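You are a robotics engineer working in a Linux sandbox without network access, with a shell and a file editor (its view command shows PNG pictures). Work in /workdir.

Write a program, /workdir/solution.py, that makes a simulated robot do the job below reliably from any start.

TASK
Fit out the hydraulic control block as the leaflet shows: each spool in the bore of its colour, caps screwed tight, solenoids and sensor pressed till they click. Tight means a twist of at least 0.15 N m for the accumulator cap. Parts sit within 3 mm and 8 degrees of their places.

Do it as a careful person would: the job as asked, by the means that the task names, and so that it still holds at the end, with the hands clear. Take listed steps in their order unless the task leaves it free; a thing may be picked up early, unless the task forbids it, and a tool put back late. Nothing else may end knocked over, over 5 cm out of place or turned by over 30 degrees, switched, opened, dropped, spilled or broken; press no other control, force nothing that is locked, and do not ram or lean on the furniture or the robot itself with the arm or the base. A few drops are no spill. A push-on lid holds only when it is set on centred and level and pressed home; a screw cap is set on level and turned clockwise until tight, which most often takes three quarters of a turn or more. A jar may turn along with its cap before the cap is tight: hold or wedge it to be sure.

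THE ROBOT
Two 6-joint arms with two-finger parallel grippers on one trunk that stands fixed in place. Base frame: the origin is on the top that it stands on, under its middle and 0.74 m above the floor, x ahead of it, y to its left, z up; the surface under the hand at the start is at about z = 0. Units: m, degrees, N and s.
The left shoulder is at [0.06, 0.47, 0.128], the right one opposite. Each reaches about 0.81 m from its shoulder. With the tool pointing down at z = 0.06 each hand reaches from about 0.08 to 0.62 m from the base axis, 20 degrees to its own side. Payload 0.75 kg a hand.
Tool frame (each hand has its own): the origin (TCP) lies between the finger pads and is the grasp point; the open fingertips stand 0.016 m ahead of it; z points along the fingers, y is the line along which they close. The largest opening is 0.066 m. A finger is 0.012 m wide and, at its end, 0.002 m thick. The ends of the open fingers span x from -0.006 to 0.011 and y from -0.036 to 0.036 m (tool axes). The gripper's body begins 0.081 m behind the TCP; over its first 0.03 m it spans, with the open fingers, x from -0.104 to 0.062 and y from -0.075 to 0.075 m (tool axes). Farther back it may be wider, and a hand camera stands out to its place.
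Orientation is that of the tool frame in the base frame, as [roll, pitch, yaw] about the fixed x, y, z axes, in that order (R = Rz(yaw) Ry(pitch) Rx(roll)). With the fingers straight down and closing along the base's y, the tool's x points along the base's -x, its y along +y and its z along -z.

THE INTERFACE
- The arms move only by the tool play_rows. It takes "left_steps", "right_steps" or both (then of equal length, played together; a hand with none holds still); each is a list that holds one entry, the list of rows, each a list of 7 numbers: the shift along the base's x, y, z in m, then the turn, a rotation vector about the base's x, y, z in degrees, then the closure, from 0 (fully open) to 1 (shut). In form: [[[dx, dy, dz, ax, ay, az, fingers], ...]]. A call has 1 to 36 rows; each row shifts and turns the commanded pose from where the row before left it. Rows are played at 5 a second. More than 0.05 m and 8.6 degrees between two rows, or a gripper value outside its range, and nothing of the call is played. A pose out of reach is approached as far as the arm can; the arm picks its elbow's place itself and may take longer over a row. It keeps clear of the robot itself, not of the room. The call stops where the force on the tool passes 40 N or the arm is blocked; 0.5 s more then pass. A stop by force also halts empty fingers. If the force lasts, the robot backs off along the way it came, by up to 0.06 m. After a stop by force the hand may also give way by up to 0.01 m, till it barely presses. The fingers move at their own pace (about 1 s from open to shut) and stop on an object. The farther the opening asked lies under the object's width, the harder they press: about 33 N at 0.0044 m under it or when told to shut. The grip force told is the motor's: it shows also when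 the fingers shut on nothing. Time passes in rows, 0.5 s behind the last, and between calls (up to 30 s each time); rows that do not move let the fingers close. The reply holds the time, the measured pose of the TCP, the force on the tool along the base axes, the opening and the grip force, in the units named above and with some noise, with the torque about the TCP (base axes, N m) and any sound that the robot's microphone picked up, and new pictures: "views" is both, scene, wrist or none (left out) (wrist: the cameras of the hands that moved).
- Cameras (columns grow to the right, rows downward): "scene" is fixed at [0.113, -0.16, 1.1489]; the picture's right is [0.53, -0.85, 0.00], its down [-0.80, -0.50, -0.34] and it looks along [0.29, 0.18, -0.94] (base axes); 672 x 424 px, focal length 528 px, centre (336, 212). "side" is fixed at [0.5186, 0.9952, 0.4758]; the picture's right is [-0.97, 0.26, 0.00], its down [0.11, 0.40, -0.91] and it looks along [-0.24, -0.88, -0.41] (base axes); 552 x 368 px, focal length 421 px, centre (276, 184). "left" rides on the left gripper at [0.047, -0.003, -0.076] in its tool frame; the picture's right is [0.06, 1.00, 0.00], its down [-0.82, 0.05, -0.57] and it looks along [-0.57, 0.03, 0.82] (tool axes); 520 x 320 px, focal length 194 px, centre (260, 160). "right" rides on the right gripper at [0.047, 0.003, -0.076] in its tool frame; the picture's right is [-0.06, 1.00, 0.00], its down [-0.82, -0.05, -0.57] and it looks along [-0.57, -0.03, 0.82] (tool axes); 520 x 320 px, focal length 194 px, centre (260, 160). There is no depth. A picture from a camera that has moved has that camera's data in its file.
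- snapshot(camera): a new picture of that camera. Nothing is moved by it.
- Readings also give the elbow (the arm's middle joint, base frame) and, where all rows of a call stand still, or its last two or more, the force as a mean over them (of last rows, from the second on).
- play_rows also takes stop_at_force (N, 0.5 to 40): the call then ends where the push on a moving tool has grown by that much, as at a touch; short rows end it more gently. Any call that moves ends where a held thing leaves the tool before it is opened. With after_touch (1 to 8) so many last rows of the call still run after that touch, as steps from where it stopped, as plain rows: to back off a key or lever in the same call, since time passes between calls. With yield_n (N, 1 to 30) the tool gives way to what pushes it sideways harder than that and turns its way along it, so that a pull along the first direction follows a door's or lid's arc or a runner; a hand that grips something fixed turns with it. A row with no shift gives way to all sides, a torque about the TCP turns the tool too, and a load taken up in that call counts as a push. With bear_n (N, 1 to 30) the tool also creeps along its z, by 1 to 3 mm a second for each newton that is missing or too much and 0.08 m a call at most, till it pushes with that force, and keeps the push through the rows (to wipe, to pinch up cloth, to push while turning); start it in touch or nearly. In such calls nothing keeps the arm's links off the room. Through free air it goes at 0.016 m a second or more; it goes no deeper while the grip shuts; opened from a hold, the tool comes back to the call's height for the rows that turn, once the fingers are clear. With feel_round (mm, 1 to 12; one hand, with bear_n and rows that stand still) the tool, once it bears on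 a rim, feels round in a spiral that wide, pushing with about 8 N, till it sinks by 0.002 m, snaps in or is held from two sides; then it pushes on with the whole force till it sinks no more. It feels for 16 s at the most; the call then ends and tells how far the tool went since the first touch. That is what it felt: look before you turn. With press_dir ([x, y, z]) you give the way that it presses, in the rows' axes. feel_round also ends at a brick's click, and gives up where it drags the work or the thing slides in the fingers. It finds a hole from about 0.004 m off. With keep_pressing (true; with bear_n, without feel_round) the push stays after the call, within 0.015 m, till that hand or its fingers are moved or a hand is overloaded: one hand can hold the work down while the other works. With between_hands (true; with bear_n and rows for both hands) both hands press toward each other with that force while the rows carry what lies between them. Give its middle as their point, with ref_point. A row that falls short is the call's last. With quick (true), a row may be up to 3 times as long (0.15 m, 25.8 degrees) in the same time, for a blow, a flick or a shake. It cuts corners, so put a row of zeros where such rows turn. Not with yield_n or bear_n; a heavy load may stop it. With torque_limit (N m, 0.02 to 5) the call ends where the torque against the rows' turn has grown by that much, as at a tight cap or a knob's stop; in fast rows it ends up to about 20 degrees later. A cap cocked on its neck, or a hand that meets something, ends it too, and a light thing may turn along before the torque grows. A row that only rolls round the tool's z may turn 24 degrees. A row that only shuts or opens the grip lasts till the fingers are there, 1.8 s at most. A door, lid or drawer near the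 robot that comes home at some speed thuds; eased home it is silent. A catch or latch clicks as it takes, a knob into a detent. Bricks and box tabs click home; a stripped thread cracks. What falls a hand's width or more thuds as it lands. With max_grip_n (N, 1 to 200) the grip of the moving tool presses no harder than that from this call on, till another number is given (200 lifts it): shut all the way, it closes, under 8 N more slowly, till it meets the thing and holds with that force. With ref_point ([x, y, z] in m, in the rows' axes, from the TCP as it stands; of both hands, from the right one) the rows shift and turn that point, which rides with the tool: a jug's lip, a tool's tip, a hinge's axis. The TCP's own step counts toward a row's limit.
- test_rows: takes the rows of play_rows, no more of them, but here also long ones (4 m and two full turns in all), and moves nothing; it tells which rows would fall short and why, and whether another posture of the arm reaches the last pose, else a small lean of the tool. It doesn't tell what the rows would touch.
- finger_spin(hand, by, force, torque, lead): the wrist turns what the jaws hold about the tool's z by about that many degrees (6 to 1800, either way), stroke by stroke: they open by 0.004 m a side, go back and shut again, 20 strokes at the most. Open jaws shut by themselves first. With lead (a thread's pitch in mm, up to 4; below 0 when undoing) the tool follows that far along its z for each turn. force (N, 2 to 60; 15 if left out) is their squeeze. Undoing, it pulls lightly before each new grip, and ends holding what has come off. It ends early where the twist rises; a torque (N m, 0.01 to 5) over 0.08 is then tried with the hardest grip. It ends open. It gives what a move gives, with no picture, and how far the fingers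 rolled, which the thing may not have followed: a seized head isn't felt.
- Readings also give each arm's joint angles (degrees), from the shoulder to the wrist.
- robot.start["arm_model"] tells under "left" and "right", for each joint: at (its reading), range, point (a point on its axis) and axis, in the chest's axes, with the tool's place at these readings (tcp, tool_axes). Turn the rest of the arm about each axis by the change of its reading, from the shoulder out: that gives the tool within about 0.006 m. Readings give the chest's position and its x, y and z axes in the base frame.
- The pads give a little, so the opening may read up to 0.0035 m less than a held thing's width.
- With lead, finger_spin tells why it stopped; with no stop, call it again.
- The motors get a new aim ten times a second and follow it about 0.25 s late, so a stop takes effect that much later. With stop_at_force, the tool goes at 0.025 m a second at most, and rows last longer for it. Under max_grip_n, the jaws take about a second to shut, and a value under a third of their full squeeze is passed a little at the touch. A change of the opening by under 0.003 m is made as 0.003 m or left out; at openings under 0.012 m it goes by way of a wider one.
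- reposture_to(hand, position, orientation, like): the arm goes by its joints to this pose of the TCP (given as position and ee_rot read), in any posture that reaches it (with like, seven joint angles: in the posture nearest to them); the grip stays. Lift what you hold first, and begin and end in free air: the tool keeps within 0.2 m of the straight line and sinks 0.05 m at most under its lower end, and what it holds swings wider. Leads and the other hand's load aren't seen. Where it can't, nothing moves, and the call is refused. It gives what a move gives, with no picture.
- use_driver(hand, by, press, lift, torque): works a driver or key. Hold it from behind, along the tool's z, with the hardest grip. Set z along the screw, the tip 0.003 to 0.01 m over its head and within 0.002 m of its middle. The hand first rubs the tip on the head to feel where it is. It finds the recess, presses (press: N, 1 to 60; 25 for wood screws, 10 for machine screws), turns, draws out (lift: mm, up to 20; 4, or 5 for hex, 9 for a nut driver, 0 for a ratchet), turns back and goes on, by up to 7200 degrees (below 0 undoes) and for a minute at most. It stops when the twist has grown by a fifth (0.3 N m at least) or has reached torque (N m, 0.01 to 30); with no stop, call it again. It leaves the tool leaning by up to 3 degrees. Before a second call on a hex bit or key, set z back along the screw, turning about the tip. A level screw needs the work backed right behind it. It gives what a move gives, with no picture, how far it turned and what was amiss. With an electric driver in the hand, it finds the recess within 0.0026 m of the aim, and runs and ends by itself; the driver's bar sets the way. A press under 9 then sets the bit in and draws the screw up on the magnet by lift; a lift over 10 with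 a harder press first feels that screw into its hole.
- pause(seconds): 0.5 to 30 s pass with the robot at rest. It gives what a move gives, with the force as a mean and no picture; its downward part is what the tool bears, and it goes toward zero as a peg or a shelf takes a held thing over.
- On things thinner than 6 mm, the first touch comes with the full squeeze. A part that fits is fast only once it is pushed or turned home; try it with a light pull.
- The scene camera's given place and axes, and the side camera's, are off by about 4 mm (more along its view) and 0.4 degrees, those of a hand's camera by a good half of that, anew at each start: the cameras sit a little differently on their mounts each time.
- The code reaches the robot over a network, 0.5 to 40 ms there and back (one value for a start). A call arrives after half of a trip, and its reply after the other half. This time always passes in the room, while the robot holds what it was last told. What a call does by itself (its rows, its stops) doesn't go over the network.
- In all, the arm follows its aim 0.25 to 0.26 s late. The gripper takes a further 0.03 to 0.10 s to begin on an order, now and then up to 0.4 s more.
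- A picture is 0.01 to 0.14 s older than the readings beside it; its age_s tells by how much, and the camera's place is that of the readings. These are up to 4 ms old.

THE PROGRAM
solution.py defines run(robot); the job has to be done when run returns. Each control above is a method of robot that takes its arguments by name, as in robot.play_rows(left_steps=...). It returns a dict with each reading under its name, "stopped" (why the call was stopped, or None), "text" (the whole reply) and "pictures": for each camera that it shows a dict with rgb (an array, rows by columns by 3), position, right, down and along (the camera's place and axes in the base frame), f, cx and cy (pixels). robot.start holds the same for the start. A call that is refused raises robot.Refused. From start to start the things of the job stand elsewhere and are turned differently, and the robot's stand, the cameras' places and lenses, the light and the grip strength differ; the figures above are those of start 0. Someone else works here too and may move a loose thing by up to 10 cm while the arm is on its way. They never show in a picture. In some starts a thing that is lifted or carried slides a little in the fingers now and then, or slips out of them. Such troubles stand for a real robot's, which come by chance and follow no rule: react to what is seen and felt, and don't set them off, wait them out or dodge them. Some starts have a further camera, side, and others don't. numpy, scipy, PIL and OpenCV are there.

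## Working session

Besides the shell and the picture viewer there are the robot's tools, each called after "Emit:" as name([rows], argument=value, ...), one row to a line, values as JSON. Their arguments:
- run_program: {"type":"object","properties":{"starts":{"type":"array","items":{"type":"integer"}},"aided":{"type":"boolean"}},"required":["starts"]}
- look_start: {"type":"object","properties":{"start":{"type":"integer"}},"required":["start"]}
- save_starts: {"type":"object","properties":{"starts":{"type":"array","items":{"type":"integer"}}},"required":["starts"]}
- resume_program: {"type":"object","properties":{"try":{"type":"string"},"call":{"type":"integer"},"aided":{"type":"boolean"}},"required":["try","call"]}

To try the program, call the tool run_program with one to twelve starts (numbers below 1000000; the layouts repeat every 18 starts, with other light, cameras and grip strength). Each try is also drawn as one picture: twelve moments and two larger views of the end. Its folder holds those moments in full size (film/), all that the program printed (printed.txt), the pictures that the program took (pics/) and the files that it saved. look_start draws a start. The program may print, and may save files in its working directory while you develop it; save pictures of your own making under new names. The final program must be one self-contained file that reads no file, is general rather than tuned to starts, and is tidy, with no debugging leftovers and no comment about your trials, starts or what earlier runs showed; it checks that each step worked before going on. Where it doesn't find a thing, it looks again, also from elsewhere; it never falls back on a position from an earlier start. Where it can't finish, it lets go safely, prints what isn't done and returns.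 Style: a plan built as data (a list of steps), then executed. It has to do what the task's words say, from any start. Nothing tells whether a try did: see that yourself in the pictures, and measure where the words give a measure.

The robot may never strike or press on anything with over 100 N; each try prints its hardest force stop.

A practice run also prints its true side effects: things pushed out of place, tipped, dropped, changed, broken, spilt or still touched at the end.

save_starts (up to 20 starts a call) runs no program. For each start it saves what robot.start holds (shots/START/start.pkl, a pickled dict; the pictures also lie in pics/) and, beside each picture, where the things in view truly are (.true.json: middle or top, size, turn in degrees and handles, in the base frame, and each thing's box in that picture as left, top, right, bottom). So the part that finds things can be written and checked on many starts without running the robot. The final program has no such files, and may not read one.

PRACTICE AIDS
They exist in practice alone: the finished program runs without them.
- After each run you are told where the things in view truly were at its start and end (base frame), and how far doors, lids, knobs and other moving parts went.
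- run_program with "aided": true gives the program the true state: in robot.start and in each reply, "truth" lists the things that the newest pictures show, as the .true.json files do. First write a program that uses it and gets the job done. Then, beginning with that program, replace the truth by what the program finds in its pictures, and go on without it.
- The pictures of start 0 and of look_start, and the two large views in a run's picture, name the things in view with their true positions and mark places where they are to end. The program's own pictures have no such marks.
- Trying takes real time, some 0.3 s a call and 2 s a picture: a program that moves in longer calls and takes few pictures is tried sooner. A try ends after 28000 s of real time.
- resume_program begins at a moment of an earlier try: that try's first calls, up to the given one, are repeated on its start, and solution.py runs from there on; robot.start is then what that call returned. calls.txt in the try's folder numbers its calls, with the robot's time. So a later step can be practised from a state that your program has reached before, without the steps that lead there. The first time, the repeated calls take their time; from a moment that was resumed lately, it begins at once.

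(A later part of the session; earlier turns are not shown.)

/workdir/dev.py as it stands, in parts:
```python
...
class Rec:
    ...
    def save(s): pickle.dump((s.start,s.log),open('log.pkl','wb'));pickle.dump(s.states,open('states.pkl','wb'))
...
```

Emit:
run_program(starts=[102,103,104,105,106,107,108,109,110,111,112,113])

```text
start 102: the program ran to its end; ended at 2036 s after 1788 calls; force stops 0; side effects: none; picture: runs/034_start102/film.png
truly, at the start (base frame, m): valve spring middle [0.081, 0.017, 0.01], turned -15.0 degrees; red spool middle [0.422, 0.147, 0.017], turned -62.0 degrees; valve spring middle [0.441, 0.39, 0.01], turned 97.0 degrees; green spool middle [0.467, 0.069, 0.017], turned 128.0 degrees; valve spring middle [0.431, 0.087, 0.01], turned 146.0 degrees; blue spool middle [0.247, -0.139, 0.017], turned 113.0 degrees; valve spring middle [0.215, 0.391, 0.01], turned 58.0 degrees; gold spool middle [0.471, 0.022, 0.017], turned 155.0 degrees; accumulator spring middle [0.48, 0.202, 0.011], turned 96.0 degrees; accumulator piston middle [0.124, 0.089, 0.008], turned 162.0 degrees; accumulator spring middle [0.439, -0.018, 0.011], turned 36.0 degrees; accumulator piston middle [0.477, 0.302, 0.008], turned 126.0 degrees; oil strainer middle [0.454, -0.068, 0.018], turned 143.0 degrees; shift solenoid middle [0.169, -0.076, 0.014], turned -65.0 degrees; shift solenoid middle [0.453, -0.172, 0.014], turned -92.0 degrees; shift solenoid middle [0.345, -0.468, 0.014], turned 14.0 degrees
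truly, at the end (base frame, m): green spool middle [0.356, -0.025, 0.05], turned -141.0 degrees; blue spool middle [0.357, -0.075, 0.05], turned -49.0 degrees; valve spring middle [0.356, 0.025, 0.023], turned 125.0 degrees; gold spool middle [0.357, -0.125, 0.05], turned -119.0 degrees; accumulator spring middle [0.302, 0.026, 0.041], turned 170.0 degrees; accumulator piston middle [0.303, -0.125, 0.06], turned -93.0 degrees; accumulator piston middle [0.303, 0.025, 0.06], turned 147.0 degrees; oil strainer middle [0.302, -0.025, 0.072], turned -176.0 degrees; shift solenoid middle [0.357, -0.025, 0.095], turned -46.0 degrees; shift solenoid middle [0.356, 0.025, 0.095], turned -51.0 degrees; shift solenoid middle [0.357, -0.125, 0.095], turned 1.0 degrees; shift solenoid middle [0.357, -0.075, 0.095], turned -9.0 degrees; accumulator cap middle [0.302, 0.025, 0.08], turned 90.0 degrees; accumulator cap middle [0.303, -0.125, 0.079], turned 135.0 degrees; temperature sensor middle [0.303, -0.075, 0.083], turned -57.0 degrees; small spares bin middle [0.653, -0.5, 0.038], turned -89.0 degrees
The block is fitted out.

start 103: the program ran to its end; ended at 2448 s after 2064 calls; force stops 0; side effects: none; picture: runs/034_start103/film.png
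truly, at the start (base frame, m): valve spring middle [0.126, 0.193, 0.01], turned 110.0 degrees; red spool middle [0.189, 0.187, 0.017], turned -136.0 degrees; valve spring middle [0.513, 0.357, 0.01], turned -154.0 degrees; green spool middle [0.218, 0.27, 0.017], turned 7.0 degrees; valve spring middle [0.278, 0.21, 0.01], turned -92.0 degrees; blue spool middle [0.184, 0.42, 0.017], turned -20.0 degrees; valve spring middle [0.267, 0.254, 0.01], turned 25.0 degrees; gold spool middle [0.223, 0.439, 0.017], turned -117.0 degrees; accumulator spring middle [0.502, 0.292, 0.011], turned -160.0 degrees; accumulator piston middle [0.492, 0.226, 0.008], turned 163.0 degrees; accumulator spring middle [0.268, 0.15, 0.011], turned 177.0 degrees; accumulator piston middle [0.303, 0.561, 0.008], turned -14.0 degrees; oil strainer middle [0.53, -0.329, 0.018], turned -164.0 degrees; shift solenoid middle [0.507, 0.168, 0.014], turned 0.0 degrees; shift solenoid middle [0.567, -0.144, 0.014], turned -5.0 degrees; shift solenoid middle [0.216, 0.023, 0.014], turned 175.0 degrees
truly, at the end (base frame, m): valve spring middle [0.407, 0.175, 0.023], turned 118.0 degrees; red spool middle [0.406, 0.175, 0.05], turned -103.0 degrees; green spool middle [0.406, 0.125, 0.05], turned 10.0 degrees; valve spring middle [0.406, 0.025, 0.023], turned -144.0 degrees; blue spool middle [0.407, 0.075, 0.05], turned -141.0 degrees; valve spring middle [0.406, 0.076, 0.023], turned -29.0 degrees; gold spool middle [0.407, 0.025, 0.05], turned 86.0 degrees; accumulator spring middle [0.352, 0.175, 0.041], turned 176.0 degrees; accumulator piston middle [0.352, 0.175, 0.06], turned 147.0 degrees; accumulator spring middle [0.352, 0.024, 0.041], turned 112.0 degrees; oil strainer middle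 [0.353, 0.125, 0.072], turned -105.0 degrees; shift solenoid middle [0.407, 0.075, 0.095], turned 164.0 degrees; shift solenoid middle [0.406, 0.175, 0.095], turned 19.0 degrees; shift solenoid middle [0.407, 0.025, 0.095], turned -126.0 degrees; shift solenoid middle [0.407, 0.125, 0.095], turned -153.0 degrees; accumulator cap middle [0.352, 0.175, 0.079], turned 81.0 degrees
Trying again, because the left arm was stopped in row 9 (left hand): the held thing left the tool; the commanded pose is now the measured one.
The block is fitted out.

start 104: the program ran to its end; ended at 2607 s after 2393 calls; force stops 0; side effects: none; picture: runs/034_start104/film.png
truly, at the start (base frame, m): valve spring middle [0.176, 0.348, 0.01], turned -143.0 degrees; red spool middle [0.154, 0.088, 0.017], turned 39.0 degrees; valve spring middle [0.508, 0.226, 0.01], turned -30.0 degrees; green spool middle [0.208, 0.139, 0.017], turned -159.0 degrees; valve spring middle [0.192, -0.037, 0.01], turned 171.0 degrees; blue spool middle [0.467, 0.155, 0.017], turned -90.0 degrees; valve spring middle [0.36, 0.401, 0.01], turned 45.0 degrees; gold spool middle [0.108, 0.246, 0.017], turned 112.0 degrees; accumulator spring middle [0.499, 0.047, 0.011], turned 60.0 degrees; accumulator piston middle [0.08, 0.076, 0.008], turned 108.0 degrees; accumulator spring middle [0.46, 0.211, 0.011], turned -31.0 degrees; accumulator piston middle [0.465, -0.002, 0.008], turned 118.0 degrees; oil strainer middle [0.443, -0.152, 0.018], turned -95.0 degrees; shift solenoid middle [0.229, -0.102, 0.014], turned 46.0 degrees; shift solenoid middle [0.336, -0.201, 0.014], turned 156.0 degrees; shift solenoid middle [0.301, -0.485, 0.014], turned -158.0 degrees
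truly, at the end (base frame, m): valve spring middle [0.356, -0.076, 0.023], turned -3.0 degrees; red spool middle [0.356, 0.025, 0.05], turned 97.0 degrees; valve spring middle [0.357, -0.125, 0.023], turned 26.0 degrees; blue spool middle [0.357, -0.075, 0.05], turned -45.0 degrees; valve spring middle [0.357, 0.025, 0.023], turned 105.0 degrees; gold spool middle [0.356, -0.125, 0.05], turned 97.0 degrees; accumulator spring middle [0.301, -0.124, 0.041], turned -179.0 degrees; accumulator piston middle [0.302, -0.125, 0.06], turned 135.0 degrees; accumulator spring middle [0.301, 0.025, 0.041], turned -2.0 degrees; accumulator piston middle [0.303, 0.024, 0.06], turned 42.0 degrees; oil strainer middle [0.303, -0.025, 0.072], turned -14.0 degrees; shift solenoid middle [0.357, -0.025, 0.095], turned 33.0 degrees; shift solenoid middle [0.357, -0.125, 0.095], turned 19.0 degrees; shift solenoid middle [0.356, 0.025, 0.095], turned -39.0 degrees; shift solenoid middle [0.357, -0.075, 0.095], turned 2.0 degrees; accumulator cap middle [0.302, 0.025, 0.08], turned 13.0 degrees
Trying again, because the solenoid didn't go into its bore.
The block is fitted out.

start 105: the program ran to its end; ended at 1883 s after 1180 calls; force stops 0; side effects: none; picture: runs/034_start105/film.png
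truly, at the start (base frame, m): valve spring middle [0.477, 0.231, 0.01], turned 107.0 degrees; red spool middle [0.115, 0.224, 0.017], turned -7.0 degrees; valve spring middle [0.087, 0.077, 0.01], turned 174.0 degrees; green spool middle [0.183, 0.072, 0.017], turned -52.0 degrees; valve spring middle [0.176, 0.002, 0.01], turned 153.0 degrees; blue spool middle [0.188, 0.208, 0.017], turned 57.0 degrees; valve spring middle [0.447, 0.04, 0.01], turned 121.0 degrees; gold spool middle [0.415, 0.155, 0.017], turned -73.0 degrees; accumulator spring middle [0.509, -0.081, 0.011], turned 4.0 degrees; accumulator piston middle [0.474, 0.316, 0.008], turned -85.0 degrees; accumulator spring middle [0.143, 0.173, 0.011], turned 90.0 degrees; accumulator piston middle [0.495, 0.035, 0.008], turned 32.0 degrees; oil strainer middle [0.44, -0.153, 0.018], turned -172.0 degrees; shift solenoid middle [0.437, -0.392, 0.014], turned 30.0 degrees; shift solenoid middle [0.523, -0.209, 0.014], turned -77.0 degrees; shift solenoid middle [0.492, -0.034, 0.014], turned -173.0 degrees
truly, at the end (base frame, m): red spool middle [0.357, 0.025, 0.05], turned 80.0 degrees; valve spring middle [0.357, -0.126, 0.023], turned 179.0 degrees; green spool middle [0.357, -0.025, 0.05], turned 16.0 degrees; valve spring middle [0.357, -0.024, 0.023], turned -177.0 degrees; blue spool middle [0.356, -0.075, 0.05], turned -165.0 degrees; valve spring middle [0.356, -0.075, 0.023], turned -143.0 degrees; gold spool middle [0.357, -0.125, 0.05], turned -55.0 degrees; accumulator spring middle [0.303, -0.125, 0.041], turned 146.0 degrees; accumulator spring middle [0.302, 0.025, 0.041], turned 107.0 degrees; accumulator piston middle [0.303, -0.125, 0.06], turned 179.0 degrees; oil strainer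 middle [0.302, -0.025, 0.072], turned 146.0 degrees; shift solenoid middle [0.357, -0.075, 0.095], turned -29.0 degrees; shift solenoid middle [0.357, 0.025, 0.095], turned -60.0 degrees; shift solenoid middle [0.357, -0.125, 0.095], turned -19.0 degrees; shift solenoid middle [0.357, -0.025, 0.095], turned -37.0 degrees; accumulator cap middle [0.303, 0.025, 0.08], turned 114.0 degrees
The block is fitted out.

start 106: the program ran to its end; ended at 2093 s after 1173 calls; force stops 0; side effects: none; picture: runs/034_start106/film.png
truly, at the start (base frame, m): valve spring middle [0.511, 0.148, 0.01], turned 74.0 degrees; red spool middle [0.538, -0.034, 0.017], turned 64.0 degrees; valve spring middle [0.174, 0.088, 0.01], turned -146.0 degrees; green spool middle [0.205, 0.051, 0.017], turned 9.0 degrees; valve spring middle [0.108, 0.02, 0.01], turned -70.0 degrees; blue spool middle [0.499, -0.167, 0.017], turned -144.0 degrees; valve spring middle [0.485, -0.095, 0.01], turned 100.0 degrees; gold spool middle [0.502, -0.007, 0.017], turned 104.0 degrees; accumulator spring middle [0.339, 0.395, 0.011], turned 23.0 degrees; accumulator piston middle [0.204, -0.025, 0.008], turned -2.0 degrees; accumulator spring middle [0.185, -0.086, 0.011], turned -34.0 degrees; accumulator piston middle [0.533, 0.05, 0.008], turned -11.0 degrees; oil strainer middle [0.259, -0.226, 0.018], turned 26.0 degrees; shift solenoid middle [0.479, -0.473, 0.017], turned 21.0 degrees; shift solenoid middle [0.441, -0.539, 0.014], turned -58.0 degrees; shift solenoid middle [0.187, -0.339, 0.014], turned -50.0 degrees
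truly, at the end (base frame, m): valve spring middle [0.406, -0.175, 0.023], turned -32.0 degrees; red spool middle [0.407, -0.025, 0.05], turned 108.0 degrees; valve spring middle [0.407, -0.075, 0.023], turned -157.0 degrees; green spool middle [0.407, -0.075, 0.05], turned -18.0 degrees; valve spring middle [0.407, -0.125, 0.023], turned -84.0 degrees; gold spool middle [0.407, -0.175, 0.05], turned -100.0 degrees; accumulator spring middle [0.351, -0.176, 0.041], turned -99.0 degrees; accumulator piston middle [0.353, -0.025, 0.06], turned -89.0 degrees; accumulator spring middle [0.351, -0.024, 0.041], turned -127.0 degrees; accumulator piston middle [0.353, -0.176, 0.06], turned -81.0 degrees; oil strainer middle [0.352, -0.075, 0.072], turned 5.0 degrees; shift solenoid middle [0.407, -0.175, 0.095], turned -32.0 degrees; shift solenoid middle [0.406, -0.025, 0.095], turned 158.0 degrees; shift solenoid middle [0.407, -0.125, 0.095], turned -19.0 degrees; shift solenoid middle [0.406, -0.075, 0.095], turned -39.0 degrees; accumulator cap middle [0.353, -0.175, 0.079], turned -24.0 degrees
The block is fitted out.

start 107: the program ran to its end; ended at 2268 s after 1237 calls; force stops 0; side effects: none; picture: runs/034_start107/film.png
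truly, at the start (base frame, m): valve spring middle [0.284, 0.133, 0.01], turned 65.0 degrees; red spool middle [0.244, -0.017, 0.017], turned 66.0 degrees; valve spring middle [0.405, 0.513, 0.01], turned -121.0 degrees; green spool middle [0.372, 0.137, 0.017], turned -32.0 degrees; valve spring middle [0.549, -0.005, 0.01], turned -167.0 degrees; blue spool middle [0.554, 0.065, 0.017], turned -152.0 degrees; valve spring middle [0.51, 0.066, 0.01], turned 135.0 degrees; gold spool middle [0.17, 0.232, 0.017], turned 31.0 degrees; accumulator spring middle [0.219, 0.203, 0.011], turned -168.0 degrees; accumulator piston middle [0.18, 0.277, 0.008], turned -136.0 degrees; accumulator spring middle [0.494, 0.228, 0.011], turned 10.0 degrees; accumulator piston middle [0.56, 0.228, 0.008], turned 3.0 degrees; oil strainer middle [0.225, -0.184, 0.018], turned 121.0 degrees; shift solenoid middle [0.488, -0.266, 0.014], turned -162.0 degrees; shift solenoid middle [0.473, -0.359, 0.014], turned -14.0 degrees; shift solenoid middle [0.533, -0.192, 0.014], turned 166.0 degrees
truly, at the end (base frame, m): valve spring middle [0.407, 0.025, 0.023], turned 19.0 degrees; red spool middle [0.407, 0.075, 0.05], turned 42.0 degrees; valve spring middle [0.406, 0.074, 0.023], turned 110.0 degrees; valve spring middle [0.407, -0.025, 0.023], turned 120.0 degrees; gold spool middle [0.407, -0.076, 0.05], turned -125.0 degrees; accumulator spring middle [0.352, -0.074, 0.041], turned 44.0 degrees; accumulator piston middle [0.353, 0.075, 0.06], turned -124.0 degrees; oil strainer middle [0.353, 0.025, 0.072], turned -116.0 degrees; shift solenoid middle [0.407, 0.075, 0.095], turned -173.0 degrees; shift solenoid middle [0.407, -0.075, 0.095], turned -179.0 degrees; shift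 solenoid middle [0.407, 0.025, 0.095], turned 171.0 degrees; shift solenoid middle [0.407, -0.025, 0.095], turned 137.0 degrees; accumulator cap middle [0.353, 0.075, 0.08], turned 26.0 degrees; accumulator cap middle [0.353, -0.075, 0.079], turned 39.0 degrees; temperature sensor middle [0.353, -0.025, 0.083], turned 120.0 degrees; small spares bin middle [0.703, -0.45, 0.038], turned -89.0 degrees
The block is fitted out.

start 108: the program ran to its end; ended at 3150 s after 2314 calls; force stops 0; side effects: none; picture: runs/034_start108/film.png
truly, at the start (base frame, m): valve spring middle [0.432, 0.517, 0.01], turned 69.0 degrees; red spool middle [0.507, 0.418, 0.017], turned -40.0 degrees; valve spring middle [0.618, 0.271, 0.01], turned -29.0 degrees; green spool middle [0.274, 0.301, 0.017], turned 58.0 degrees; valve spring middle [0.192, 0.188, 0.01], turned -171.0 degrees; blue spool middle [0.356, 0.541, 0.017], turned 148.0 degrees; valve spring middle [0.271, 0.146, 0.01], turned 42.0 degrees; gold spool middle [0.252, 0.026, 0.017], turned -82.0 degrees; accumulator spring middle [0.303, 0.185, 0.011], turned 165.0 degrees; accumulator piston middle [0.14, 0.287, 0.008], turned 96.0 degrees; accumulator spring middle [0.549, 0.456, 0.011], turned 24.0 degrees; accumulator piston middle [0.253, 0.512, 0.008], turned -50.0 degrees; oil strainer middle [0.469, -0.399, 0.018], turned 177.0 degrees; shift solenoid middle [0.186, 0.069, 0.014], turned 36.0 degrees; shift solenoid middle [0.148, -0.062, 0.014], turned 132.0 degrees; shift solenoid middle [0.48, -0.139, 0.014], turned -106.0 degrees
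truly, at the end (base frame, m): valve spring middle [0.406, 0.126, 0.023], turned 23.0 degrees; red spool middle [0.407, 0.125, 0.05], turned -74.0 degrees; green spool middle [0.407, 0.075, 0.05], turned 99.0 degrees; valve spring middle [0.407, 0.025, 0.023], turned -135.0 degrees; blue spool middle [0.407, 0.025, 0.05], turned -167.0 degrees; valve spring middle [0.407, 0.076, 0.023], turned -71.0 degrees; gold spool middle [0.407, -0.025, 0.05], turned -21.0 degrees; accumulator spring middle [0.351, -0.024, 0.041], turned 15.0 degrees; accumulator piston middle [0.353, 0.125, 0.06], turned 121.0 degrees; accumulator spring middle [0.351, 0.126, 0.041], turned -23.0 degrees; accumulator piston middle [0.353, -0.025, 0.06], turned 39.0 degrees; oil strainer middle [0.352, 0.075, 0.072], turned -24.0 degrees; shift solenoid middle [0.407, 0.025, 0.095], turned -151.0 degrees; shift solenoid middle [0.407, 0.075, 0.095], turned -106.0 degrees; shift solenoid middle [0.407, -0.025, 0.095], turned -146.0 degrees; shift solenoid middle [0.407, 0.125, 0.095], turned 73.0 degrees
The block is fitted out.

start 109: the program ran to its end; ended at 2112 s after 1118 calls; force stops 0; side effects: none; picture: runs/034_start109/film.png
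truly, at the start (base frame, m): valve spring middle [0.199, 0.261, 0.01], turned -89.0 degrees; red spool middle [0.511, -0.066, 0.017], turned 86.0 degrees; valve spring middle [0.593, 0.334, 0.01], turned -86.0 degrees; green spool middle [0.362, 0.508, 0.017], turned 33.0 degrees; valve spring middle [0.257, 0.132, 0.01], turned 93.0 degrees; blue spool middle [0.248, 0.187, 0.017], turned 101.0 degrees; valve spring middle [0.524, 0.105, 0.01], turned 14.0 degrees; gold spool middle [0.259, -0.029, 0.017], turned 89.0 degrees; accumulator spring middle [0.442, 0.137, 0.011], turned -146.0 degrees; accumulator piston middle [0.34, 0.138, 0.008], turned 166.0 degrees; accumulator spring middle [0.228, 0.395, 0.011], turned -60.0 degrees; accumulator piston middle [0.138, 0.269, 0.008], turned -99.0 degrees; oil strainer middle [0.512, -0.255, 0.018], turned 34.0 degrees; shift solenoid middle [0.224, 0.028, 0.014], turned -106.0 degrees; shift solenoid middle [0.419, -0.467, 0.014], turned -75.0 degrees; shift solenoid middle [0.161, -0.105, 0.014], turned 69.0 degrees
truly, at the end (base frame, m): valve spring middle [0.407, 0.076, 0.023], turned -170.0 degrees; red spool middle [0.406, 0.075, 0.05], turned 59.0 degrees; valve spring middle [0.406, -0.024, 0.023], turned 141.0 degrees; green spool middle [0.407, 0.025, 0.05], turned -140.0 degrees; valve spring middle [0.407, 0.025, 0.023], turned 37.0 degrees; blue spool middle [0.407, -0.025, 0.05], turned -13.0 degrees; valve spring middle [0.406, -0.075, 0.023], turned 57.0 degrees; gold spool middle [0.406, -0.075, 0.05], turned 124.0 degrees; accumulator spring middle [0.352, -0.074, 0.041], turned -43.0 degrees; accumulator spring middle [0.351, 0.075, 0.041], turned -97.0 degrees; accumulator piston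 middle [0.352, 0.075, 0.06], turned -123.0 degrees; oil strainer middle [0.352, 0.025, 0.072], turned 134.0 degrees; shift solenoid middle [0.407, -0.075, 0.095], turned -50.0 degrees; shift solenoid middle [0.406, -0.025, 0.095], turned 166.0 degrees; shift solenoid middle [0.406, 0.075, 0.095], turned -137.0 degrees; shift solenoid middle [0.406, 0.025, 0.095], turned -95.0 degrees
The block is fitted out.

start 110: the program ran to its end; ended at 3002 s after 1626 calls; force stops 0; side effects: none; picture: runs/034_start110/film.png
truly, at the start (base frame, m): valve spring middle [0.474, 0.115, 0.01], turned 150.0 degrees; red spool middle [0.43, -0.018, 0.017], turned -68.0 degrees; valve spring middle [0.076, 0.236, 0.01], turned 123.0 degrees; green spool middle [0.475, 0.052, 0.017], turned 11.0 degrees; valve spring middle [0.211, -0.036, 0.01], turned 35.0 degrees; blue spool middle [0.229, -0.093, 0.017], turned 138.0 degrees; valve spring middle [0.433, 0.279, 0.01], turned -96.0 degrees; gold spool middle [0.215, 0.089, 0.017], turned 48.0 degrees; accumulator spring middle [0.461, 0.172, 0.011], turned 99.0 degrees; accumulator piston middle [0.146, -0.014, 0.008], turned -143.0 degrees; accumulator spring middle [0.119, 0.08, 0.011], turned 29.0 degrees; accumulator piston middle [0.344, 0.1, 0.008], turned -158.0 degrees; oil strainer middle [0.413, -0.204, 0.018], turned 137.0 degrees; shift solenoid middle [0.58, -0.22, 0.014], turned -13.0 degrees; shift solenoid middle [0.452, -0.394, 0.014], turned 62.0 degrees; shift solenoid middle [0.356, -0.47, 0.014], turned -108.0 degrees
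truly, at the end (base frame, m): valve spring middle [0.474, 0.115, 0.01], turned 150.0 degrees; red spool middle [0.43, -0.018, 0.017], turned -68.0 degrees; valve spring middle [0.076, 0.236, 0.01], turned 123.0 degrees; green spool middle [0.475, 0.052, 0.017], turned 11.0 degrees; valve spring middle [0.211, -0.036, 0.01], turned 35.0 degrees; blue spool middle [0.229, -0.093, 0.017], turned 138.0 degrees; valve spring middle [0.433, 0.279, 0.01], turned -96.0 degrees; gold spool middle [0.215, 0.089, 0.017], turned 48.0 degrees; accumulator spring middle [0.302, 0.026, 0.041], turned 137.0 degrees; accumulator piston middle [0.146, -0.014, 0.008], turned -143.0 degrees; accumulator spring middle [0.119, 0.08, 0.011], turned 29.0 degrees; accumulator piston middle [0.344, 0.1, 0.008], turned -158.0 degrees; oil strainer middle [0.413, -0.204, 0.018], turned 137.0 degrees; shift solenoid middle [0.58, -0.22, 0.014], turned -13.0 degrees; shift solenoid middle [0.452, -0.394, 0.014], turned 62.0 degrees; shift solenoid middle [0.356, -0.47, 0.014], turned -108.0 degrees
Trying again, because no accumulator spring was found that a hand can take.
Trying again, because no accumulator spring was found that a hand can take.
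Trying again, because no accumulator spring was found that a hand can take.
Trying again, because no accumulator spring was found that a hand can take.
Trying again, because no accumulator spring was found that a hand can take.
Trying again, because no accumulator spring was found that a hand can take.
Trying again, because no accumulator spring was found that a hand can take.
Trying again, because no accumulator spring was found that a hand can take.
Stopped, because no accumulator spring was found that a hand can take.
Not done: put in, accumulator spring, right accumulator bore.
Not done: put in, piston, left accumulator bore.
Not done: put in, piston, right accumulator bore.
Not done: put in, cap, left accumulator bore.
Not done: screw tight, cap, left accumulator bore.
Not done: put in, cap, right accumulator bore.
Not done: screw tight, cap, right accumulator bore.
Not done: put in, valve spring, red bore.
Not done: put in, valve spring, green bore.
Not done: put in, valve spring, blue bore.
Not done: put in, valve spring, gold bore.
Not done: put in, red spool, red bore.
Not done: put in, green spool, green bore.
Not done: put in, blue spool, blue bore.
Not done: put in, gold spool, gold bore.
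Not done: put in, solenoid, red bore.
Not done: press home, solenoid, red bore.
Not done: put in, solenoid, green bore.
Not done: press home, solenoid, green bore.
Not done: put in, solenoid, blue bore.
Not done: press home, solenoid, blue bore.
Not done: put in, solenoid, gold bore.
Not done: press home, solenoid, gold bore.
Not done: put in, strainer, strainer bore.
Not done: push down, strainer, strainer bore.
Not done: put in, sensor, sensor bore.
Not done: press home, sensor, sensor bore.

start 111: the program ran to its end; ended at 1933 s after 1304 calls; force stops 0; side effects: none; picture: runs/034_start111/film.png
truly, at the start (base frame, m): valve spring middle [0.482, 0.318, 0.01], turned -109.0 degrees; red spool middle [0.527, 0.384, 0.017], turned -179.0 degrees; valve spring middle [0.079, 0.278, 0.01], turned 145.0 degrees; green spool middle [0.272, 0.273, 0.017], turned 162.0 degrees; valve spring middle [0.176, 0.066, 0.01], turned -119.0 degrees; blue spool middle [0.245, 0.165, 0.017], turned 138.0 degrees; valve spring middle [0.481, 0.224, 0.01], turned -61.0 degrees; gold spool middle [0.521, 0.313, 0.017], turned -64.0 degrees; accumulator spring middle [0.223, 0.317, 0.011], turned 26.0 degrees; accumulator piston middle [0.191, 0.166, 0.008], turned 30.0 degrees; accumulator spring middle [0.491, 0.489, 0.011], turned -114.0 degrees; accumulator piston middle [0.255, 0.433, 0.008], turned 25.0 degrees; oil strainer middle [0.505, 0.186, 0.018], turned 68.0 degrees; shift solenoid middle [0.497, 0.0, 0.014], turned -117.0 degrees; shift solenoid middle [0.171, -0.093, 0.014], turned 53.0 degrees; shift solenoid middle [0.476, -0.219, 0.014], turned 75.0 degrees
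truly, at the end (base frame, m): valve spring middle [0.407, 0.075, 0.023], turned -58.0 degrees; red spool middle [0.406, 0.175, 0.05], turned -167.0 degrees; valve spring middle [0.407, 0.025, 0.023], turned -135.0 degrees; green spool middle [0.406, 0.125, 0.05], turned 127.0 degrees; valve spring middle [0.407, 0.175, 0.023], turned -103.0 degrees; blue spool middle [0.407, 0.075, 0.05], turned -102.0 degrees; gold spool middle [0.406, 0.025, 0.05], turned 66.0 degrees; accumulator spring middle [0.353, 0.024, 0.041], turned 104.0 degrees; accumulator piston middle [0.352, 0.026, 0.06], turned 141.0 degrees; accumulator spring middle [0.351, 0.176, 0.041], turned -161.0 degrees; accumulator piston middle [0.353, 0.175, 0.06], turned -6.0 degrees; oil strainer middle [0.352, 0.125, 0.072], turned -15.0 degrees; shift solenoid middle [0.406, 0.075, 0.095], turned -98.0 degrees; shift solenoid middle [0.406, 0.175, 0.095], turned 33.0 degrees; shift solenoid middle [0.406, 0.025, 0.095], turned -110.0 degrees; shift solenoid middle [0.406, 0.125, 0.095], turned -154.0 degrees
The block is fitted out.

start 112: the program ran to its end; ended at 2236 s after 1759 calls; force stops 0; side effects: none; picture: runs/034_start112/film.png
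truly, at the start (base frame, m): valve spring middle [0.497, 0.352, 0.01], turned 37.0 degrees; red spool middle [0.31, 0.1, 0.017], turned 180.0 degrees; valve spring middle [0.222, 0.429, 0.01], turned -93.0 degrees; green spool middle [0.483, 0.12, 0.017], turned -80.0 degrees; valve spring middle [0.465, 0.064, 0.01], turned 88.0 degrees; blue spool middle [0.13, 0.203, 0.017], turned 176.0 degrees; valve spring middle [0.144, -0.11, 0.01], turned -8.0 degrees; gold spool middle [0.1, 0.251, 0.017], turned 80.0 degrees; accumulator spring middle [0.331, 0.379, 0.011], turned 160.0 degrees; accumulator piston middle [0.386, 0.422, 0.008], turned -170.0 degrees; accumulator spring middle [0.175, 0.082, 0.011], turned -86.0 degrees; accumulator piston middle [0.208, 0.024, 0.008], turned 81.0 degrees; oil strainer middle [0.177, -0.18, 0.018], turned 3.0 degrees; shift solenoid middle [0.217, -0.105, 0.014], turned -83.0 degrees; shift solenoid middle [0.451, -0.162, 0.014], turned 9.0 degrees; shift solenoid middle [0.287, -0.191, 0.014], turned 128.0 degrees
truly, at the end (base frame, m): valve spring middle [0.358, -0.075, 0.023], turned -46.0 degrees; red spool middle [0.357, 0.025, 0.05], turned 25.0 degrees; valve spring middle [0.356, 0.026, 0.023], turned 147.0 degrees; green spool middle [0.357, -0.025, 0.05], turned -90.0 degrees; valve spring middle [0.356, -0.126, 0.023], turned 41.0 degrees; blue spool middle [0.357, -0.075, 0.05], turned 91.0 degrees; valve spring middle [0.356, -0.026, 0.023], turned 143.0 degrees; gold spool middle [0.356, -0.125, 0.05], turned -9.0 degrees; accumulator spring middle [0.302, 0.025, 0.041], turned 82.0 degrees; accumulator piston middle [0.302, 0.025, 0.06], turned 101.0 degrees; accumulator spring middle [0.302,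 -0.125, 0.041], turned 46.0 degrees; accumulator piston middle [0.303, -0.125, 0.06], turned 116.0 degrees; oil strainer middle [0.302, -0.025, 0.072], turned 69.0 degrees; shift solenoid middle [0.357, -0.075, 0.095], turned -43.0 degrees; shift solenoid middle [0.357, -0.025, 0.095], turned -34.0 degrees; shift solenoid middle [0.356, -0.125, 0.095], turned -57.0 degrees
Trying again, because the blue spool has stuck in the mouth of its bore.
The block is fitted out.

start 113: the program ran to its end; ended at 2415 s after 1753 calls; force stops 0; side effects: none; picture: runs/034_start113/film.png
truly, at the start (base frame, m): valve spring middle [0.454, 0.299, 0.01], turned -19.0 degrees; red spool middle [0.113, 0.36, 0.017], turned 19.0 degrees; valve spring middle [0.04, 0.302, 0.01], turned -157.0 degrees; green spool middle [0.392, 0.354, 0.017], turned -82.0 degrees; valve spring middle [0.079, 0.174, 0.01], turned 32.0 degrees; blue spool middle [0.113, 0.205, 0.017], turned 10.0 degrees; valve spring middle [0.152, 0.072, 0.01], turned 140.0 degrees; gold spool middle [0.176, 0.124, 0.017], turned -128.0 degrees; accumulator spring middle [0.432, 0.379, 0.011], turned -122.0 degrees; accumulator piston middle [0.174, 0.019, 0.008], turned -96.0 degrees; accumulator spring middle [0.134, 0.275, 0.011], turned -159.0 degrees; accumulator piston middle [0.443, 0.147, 0.008], turned -50.0 degrees; oil strainer middle [0.444, -0.231, 0.018], turned -37.0 degrees; shift solenoid middle [0.162, -0.217, 0.018], turned -150.0 degrees; shift solenoid middle [0.266, -0.37, 0.018], turned -100.0 degrees; shift solenoid middle [0.157, -0.168, 0.014], turned -136.0 degrees
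truly, at the end (base frame, m): red spool middle [0.307, 0.124, 0.05], turned 28.0 degrees; valve spring middle [0.306, 0.125, 0.023], turned 148.0 degrees; green spool middle [0.306, 0.074, 0.05], turned -144.0 degrees; valve spring middle [0.306, -0.025, 0.023], turned 52.0 degrees; blue spool middle [0.306, 0.025, 0.05], turned 28.0 degrees; valve spring middle [0.307, 0.074, 0.023], turned 90.0 degrees; gold spool middle [0.306, -0.026, 0.05], turned -61.0 degrees; accumulator spring middle [0.252, -0.025, 0.041], turned -86.0 degrees; accumulator piston middle [0.252, -0.025, 0.06], turned -51.0 degrees; accumulator spring middle [0.251, 0.126, 0.041], turned -149.0 degrees; oil strainer middle [0.252, 0.074, 0.072], turned -135.0 degrees; shift solenoid middle [0.306, 0.075, 0.095], turned -23.0 degrees; shift solenoid middle [0.306, 0.125, 0.095], turned -98.0 degrees; shift solenoid middle [0.306, 0.025, 0.095], turned -97.0 degrees; shift solenoid middle [0.306, -0.025, 0.095], turned 31.0 degrees; accumulator cap middle [0.252, -0.025, 0.08], turned -143.0 degrees
The block is fitted out.
```

```bash
cd /workdir; python3 - <<'E'
from PIL import Image
ims=[Image.open(f'runs/034_start{n}/film.png').crop((0,600,640,1000)) for n in range(102,114) if n!=110]
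W=Image.new('RGB',(3*560,4*340),'white')
for i,im in enumerate(ims): W.paste(im.crop((60,30,620,370)),(i%3*560,i//3*340))
W.save('v/end.png')
E
```

```text
(no output)
```

View /workdir/v/end.png

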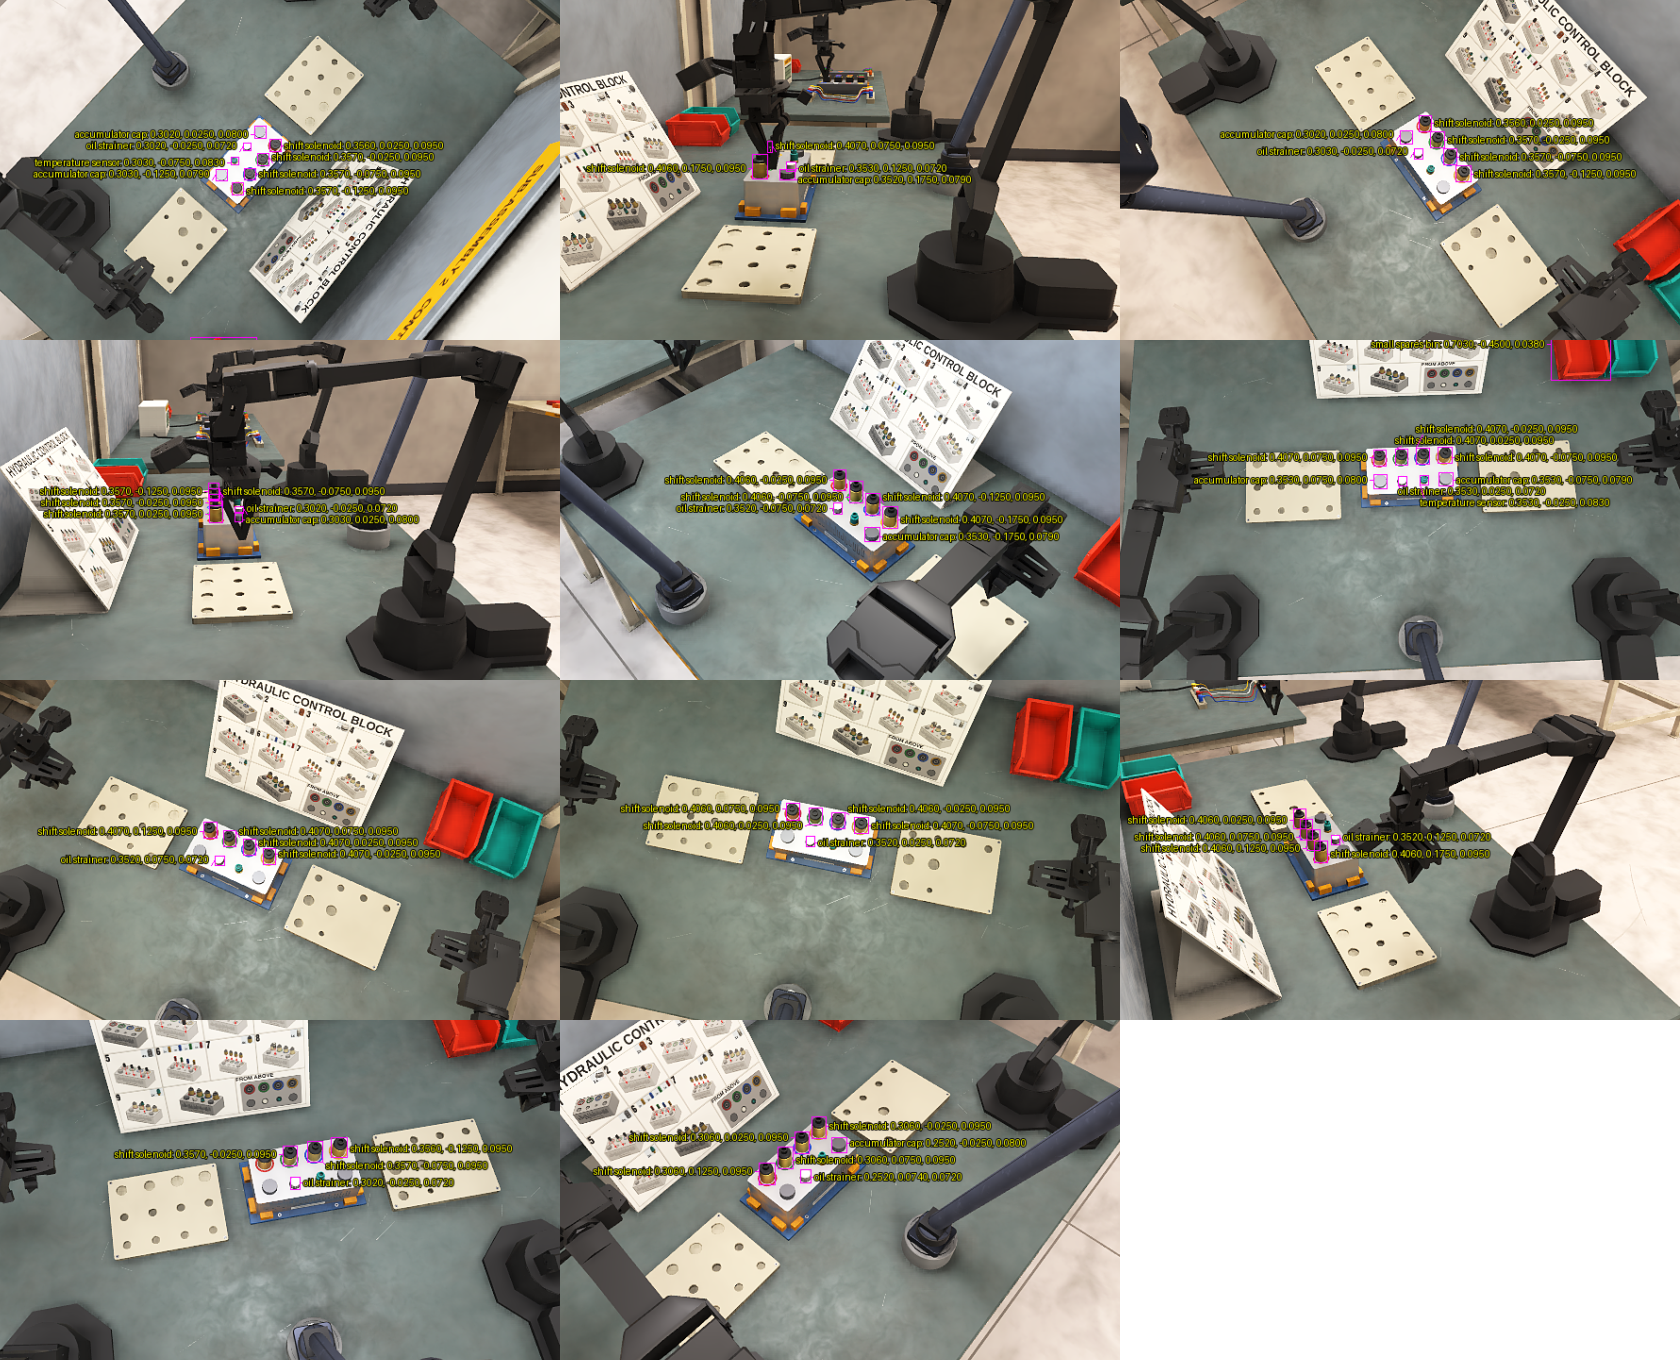

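View /workdir/runs/034_start110/film.png

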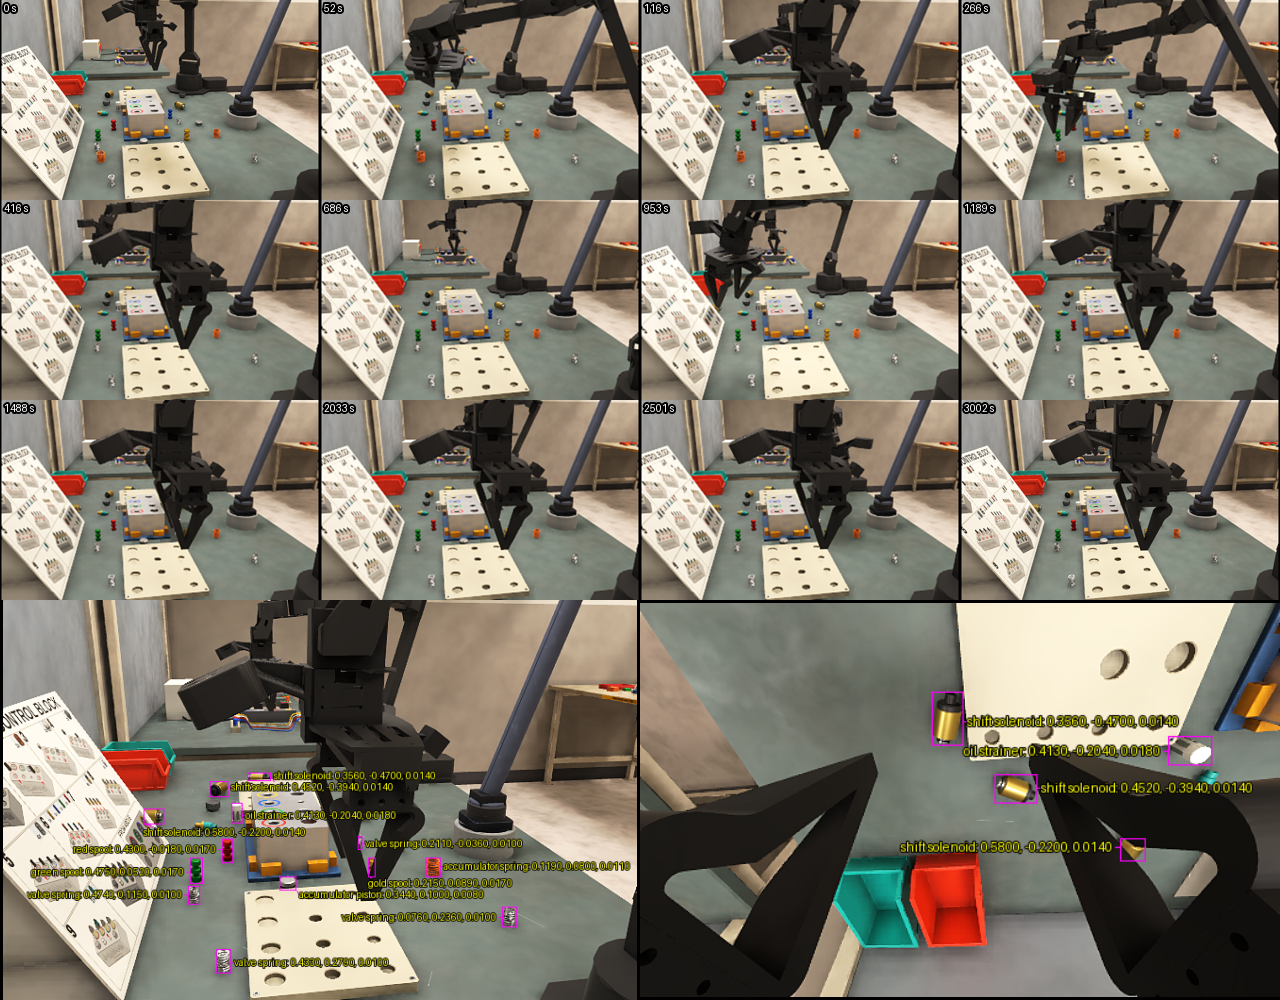

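Emit:
save_starts(starts=[110,108,104,112])

```text
shots/110: start.pkl, pics/000_scene.true.json, pics/000_right.true.json, pics/000_left.true.json, pics/000_side.true.json
shots/108: start.pkl, pics/000_scene.true.json, pics/000_right.true.json, pics/000_left.true.json, pics/000_side.true.json
shots/104: start.pkl, pics/000_scene.true.json, pics/000_right.true.json, pics/000_left.true.json, pics/000_side.true.json
shots/112: start.pkl, pics/000_scene.true.json, pics/000_right.true.json, pics/000_left.true.json, pics/000_side.true.json
```

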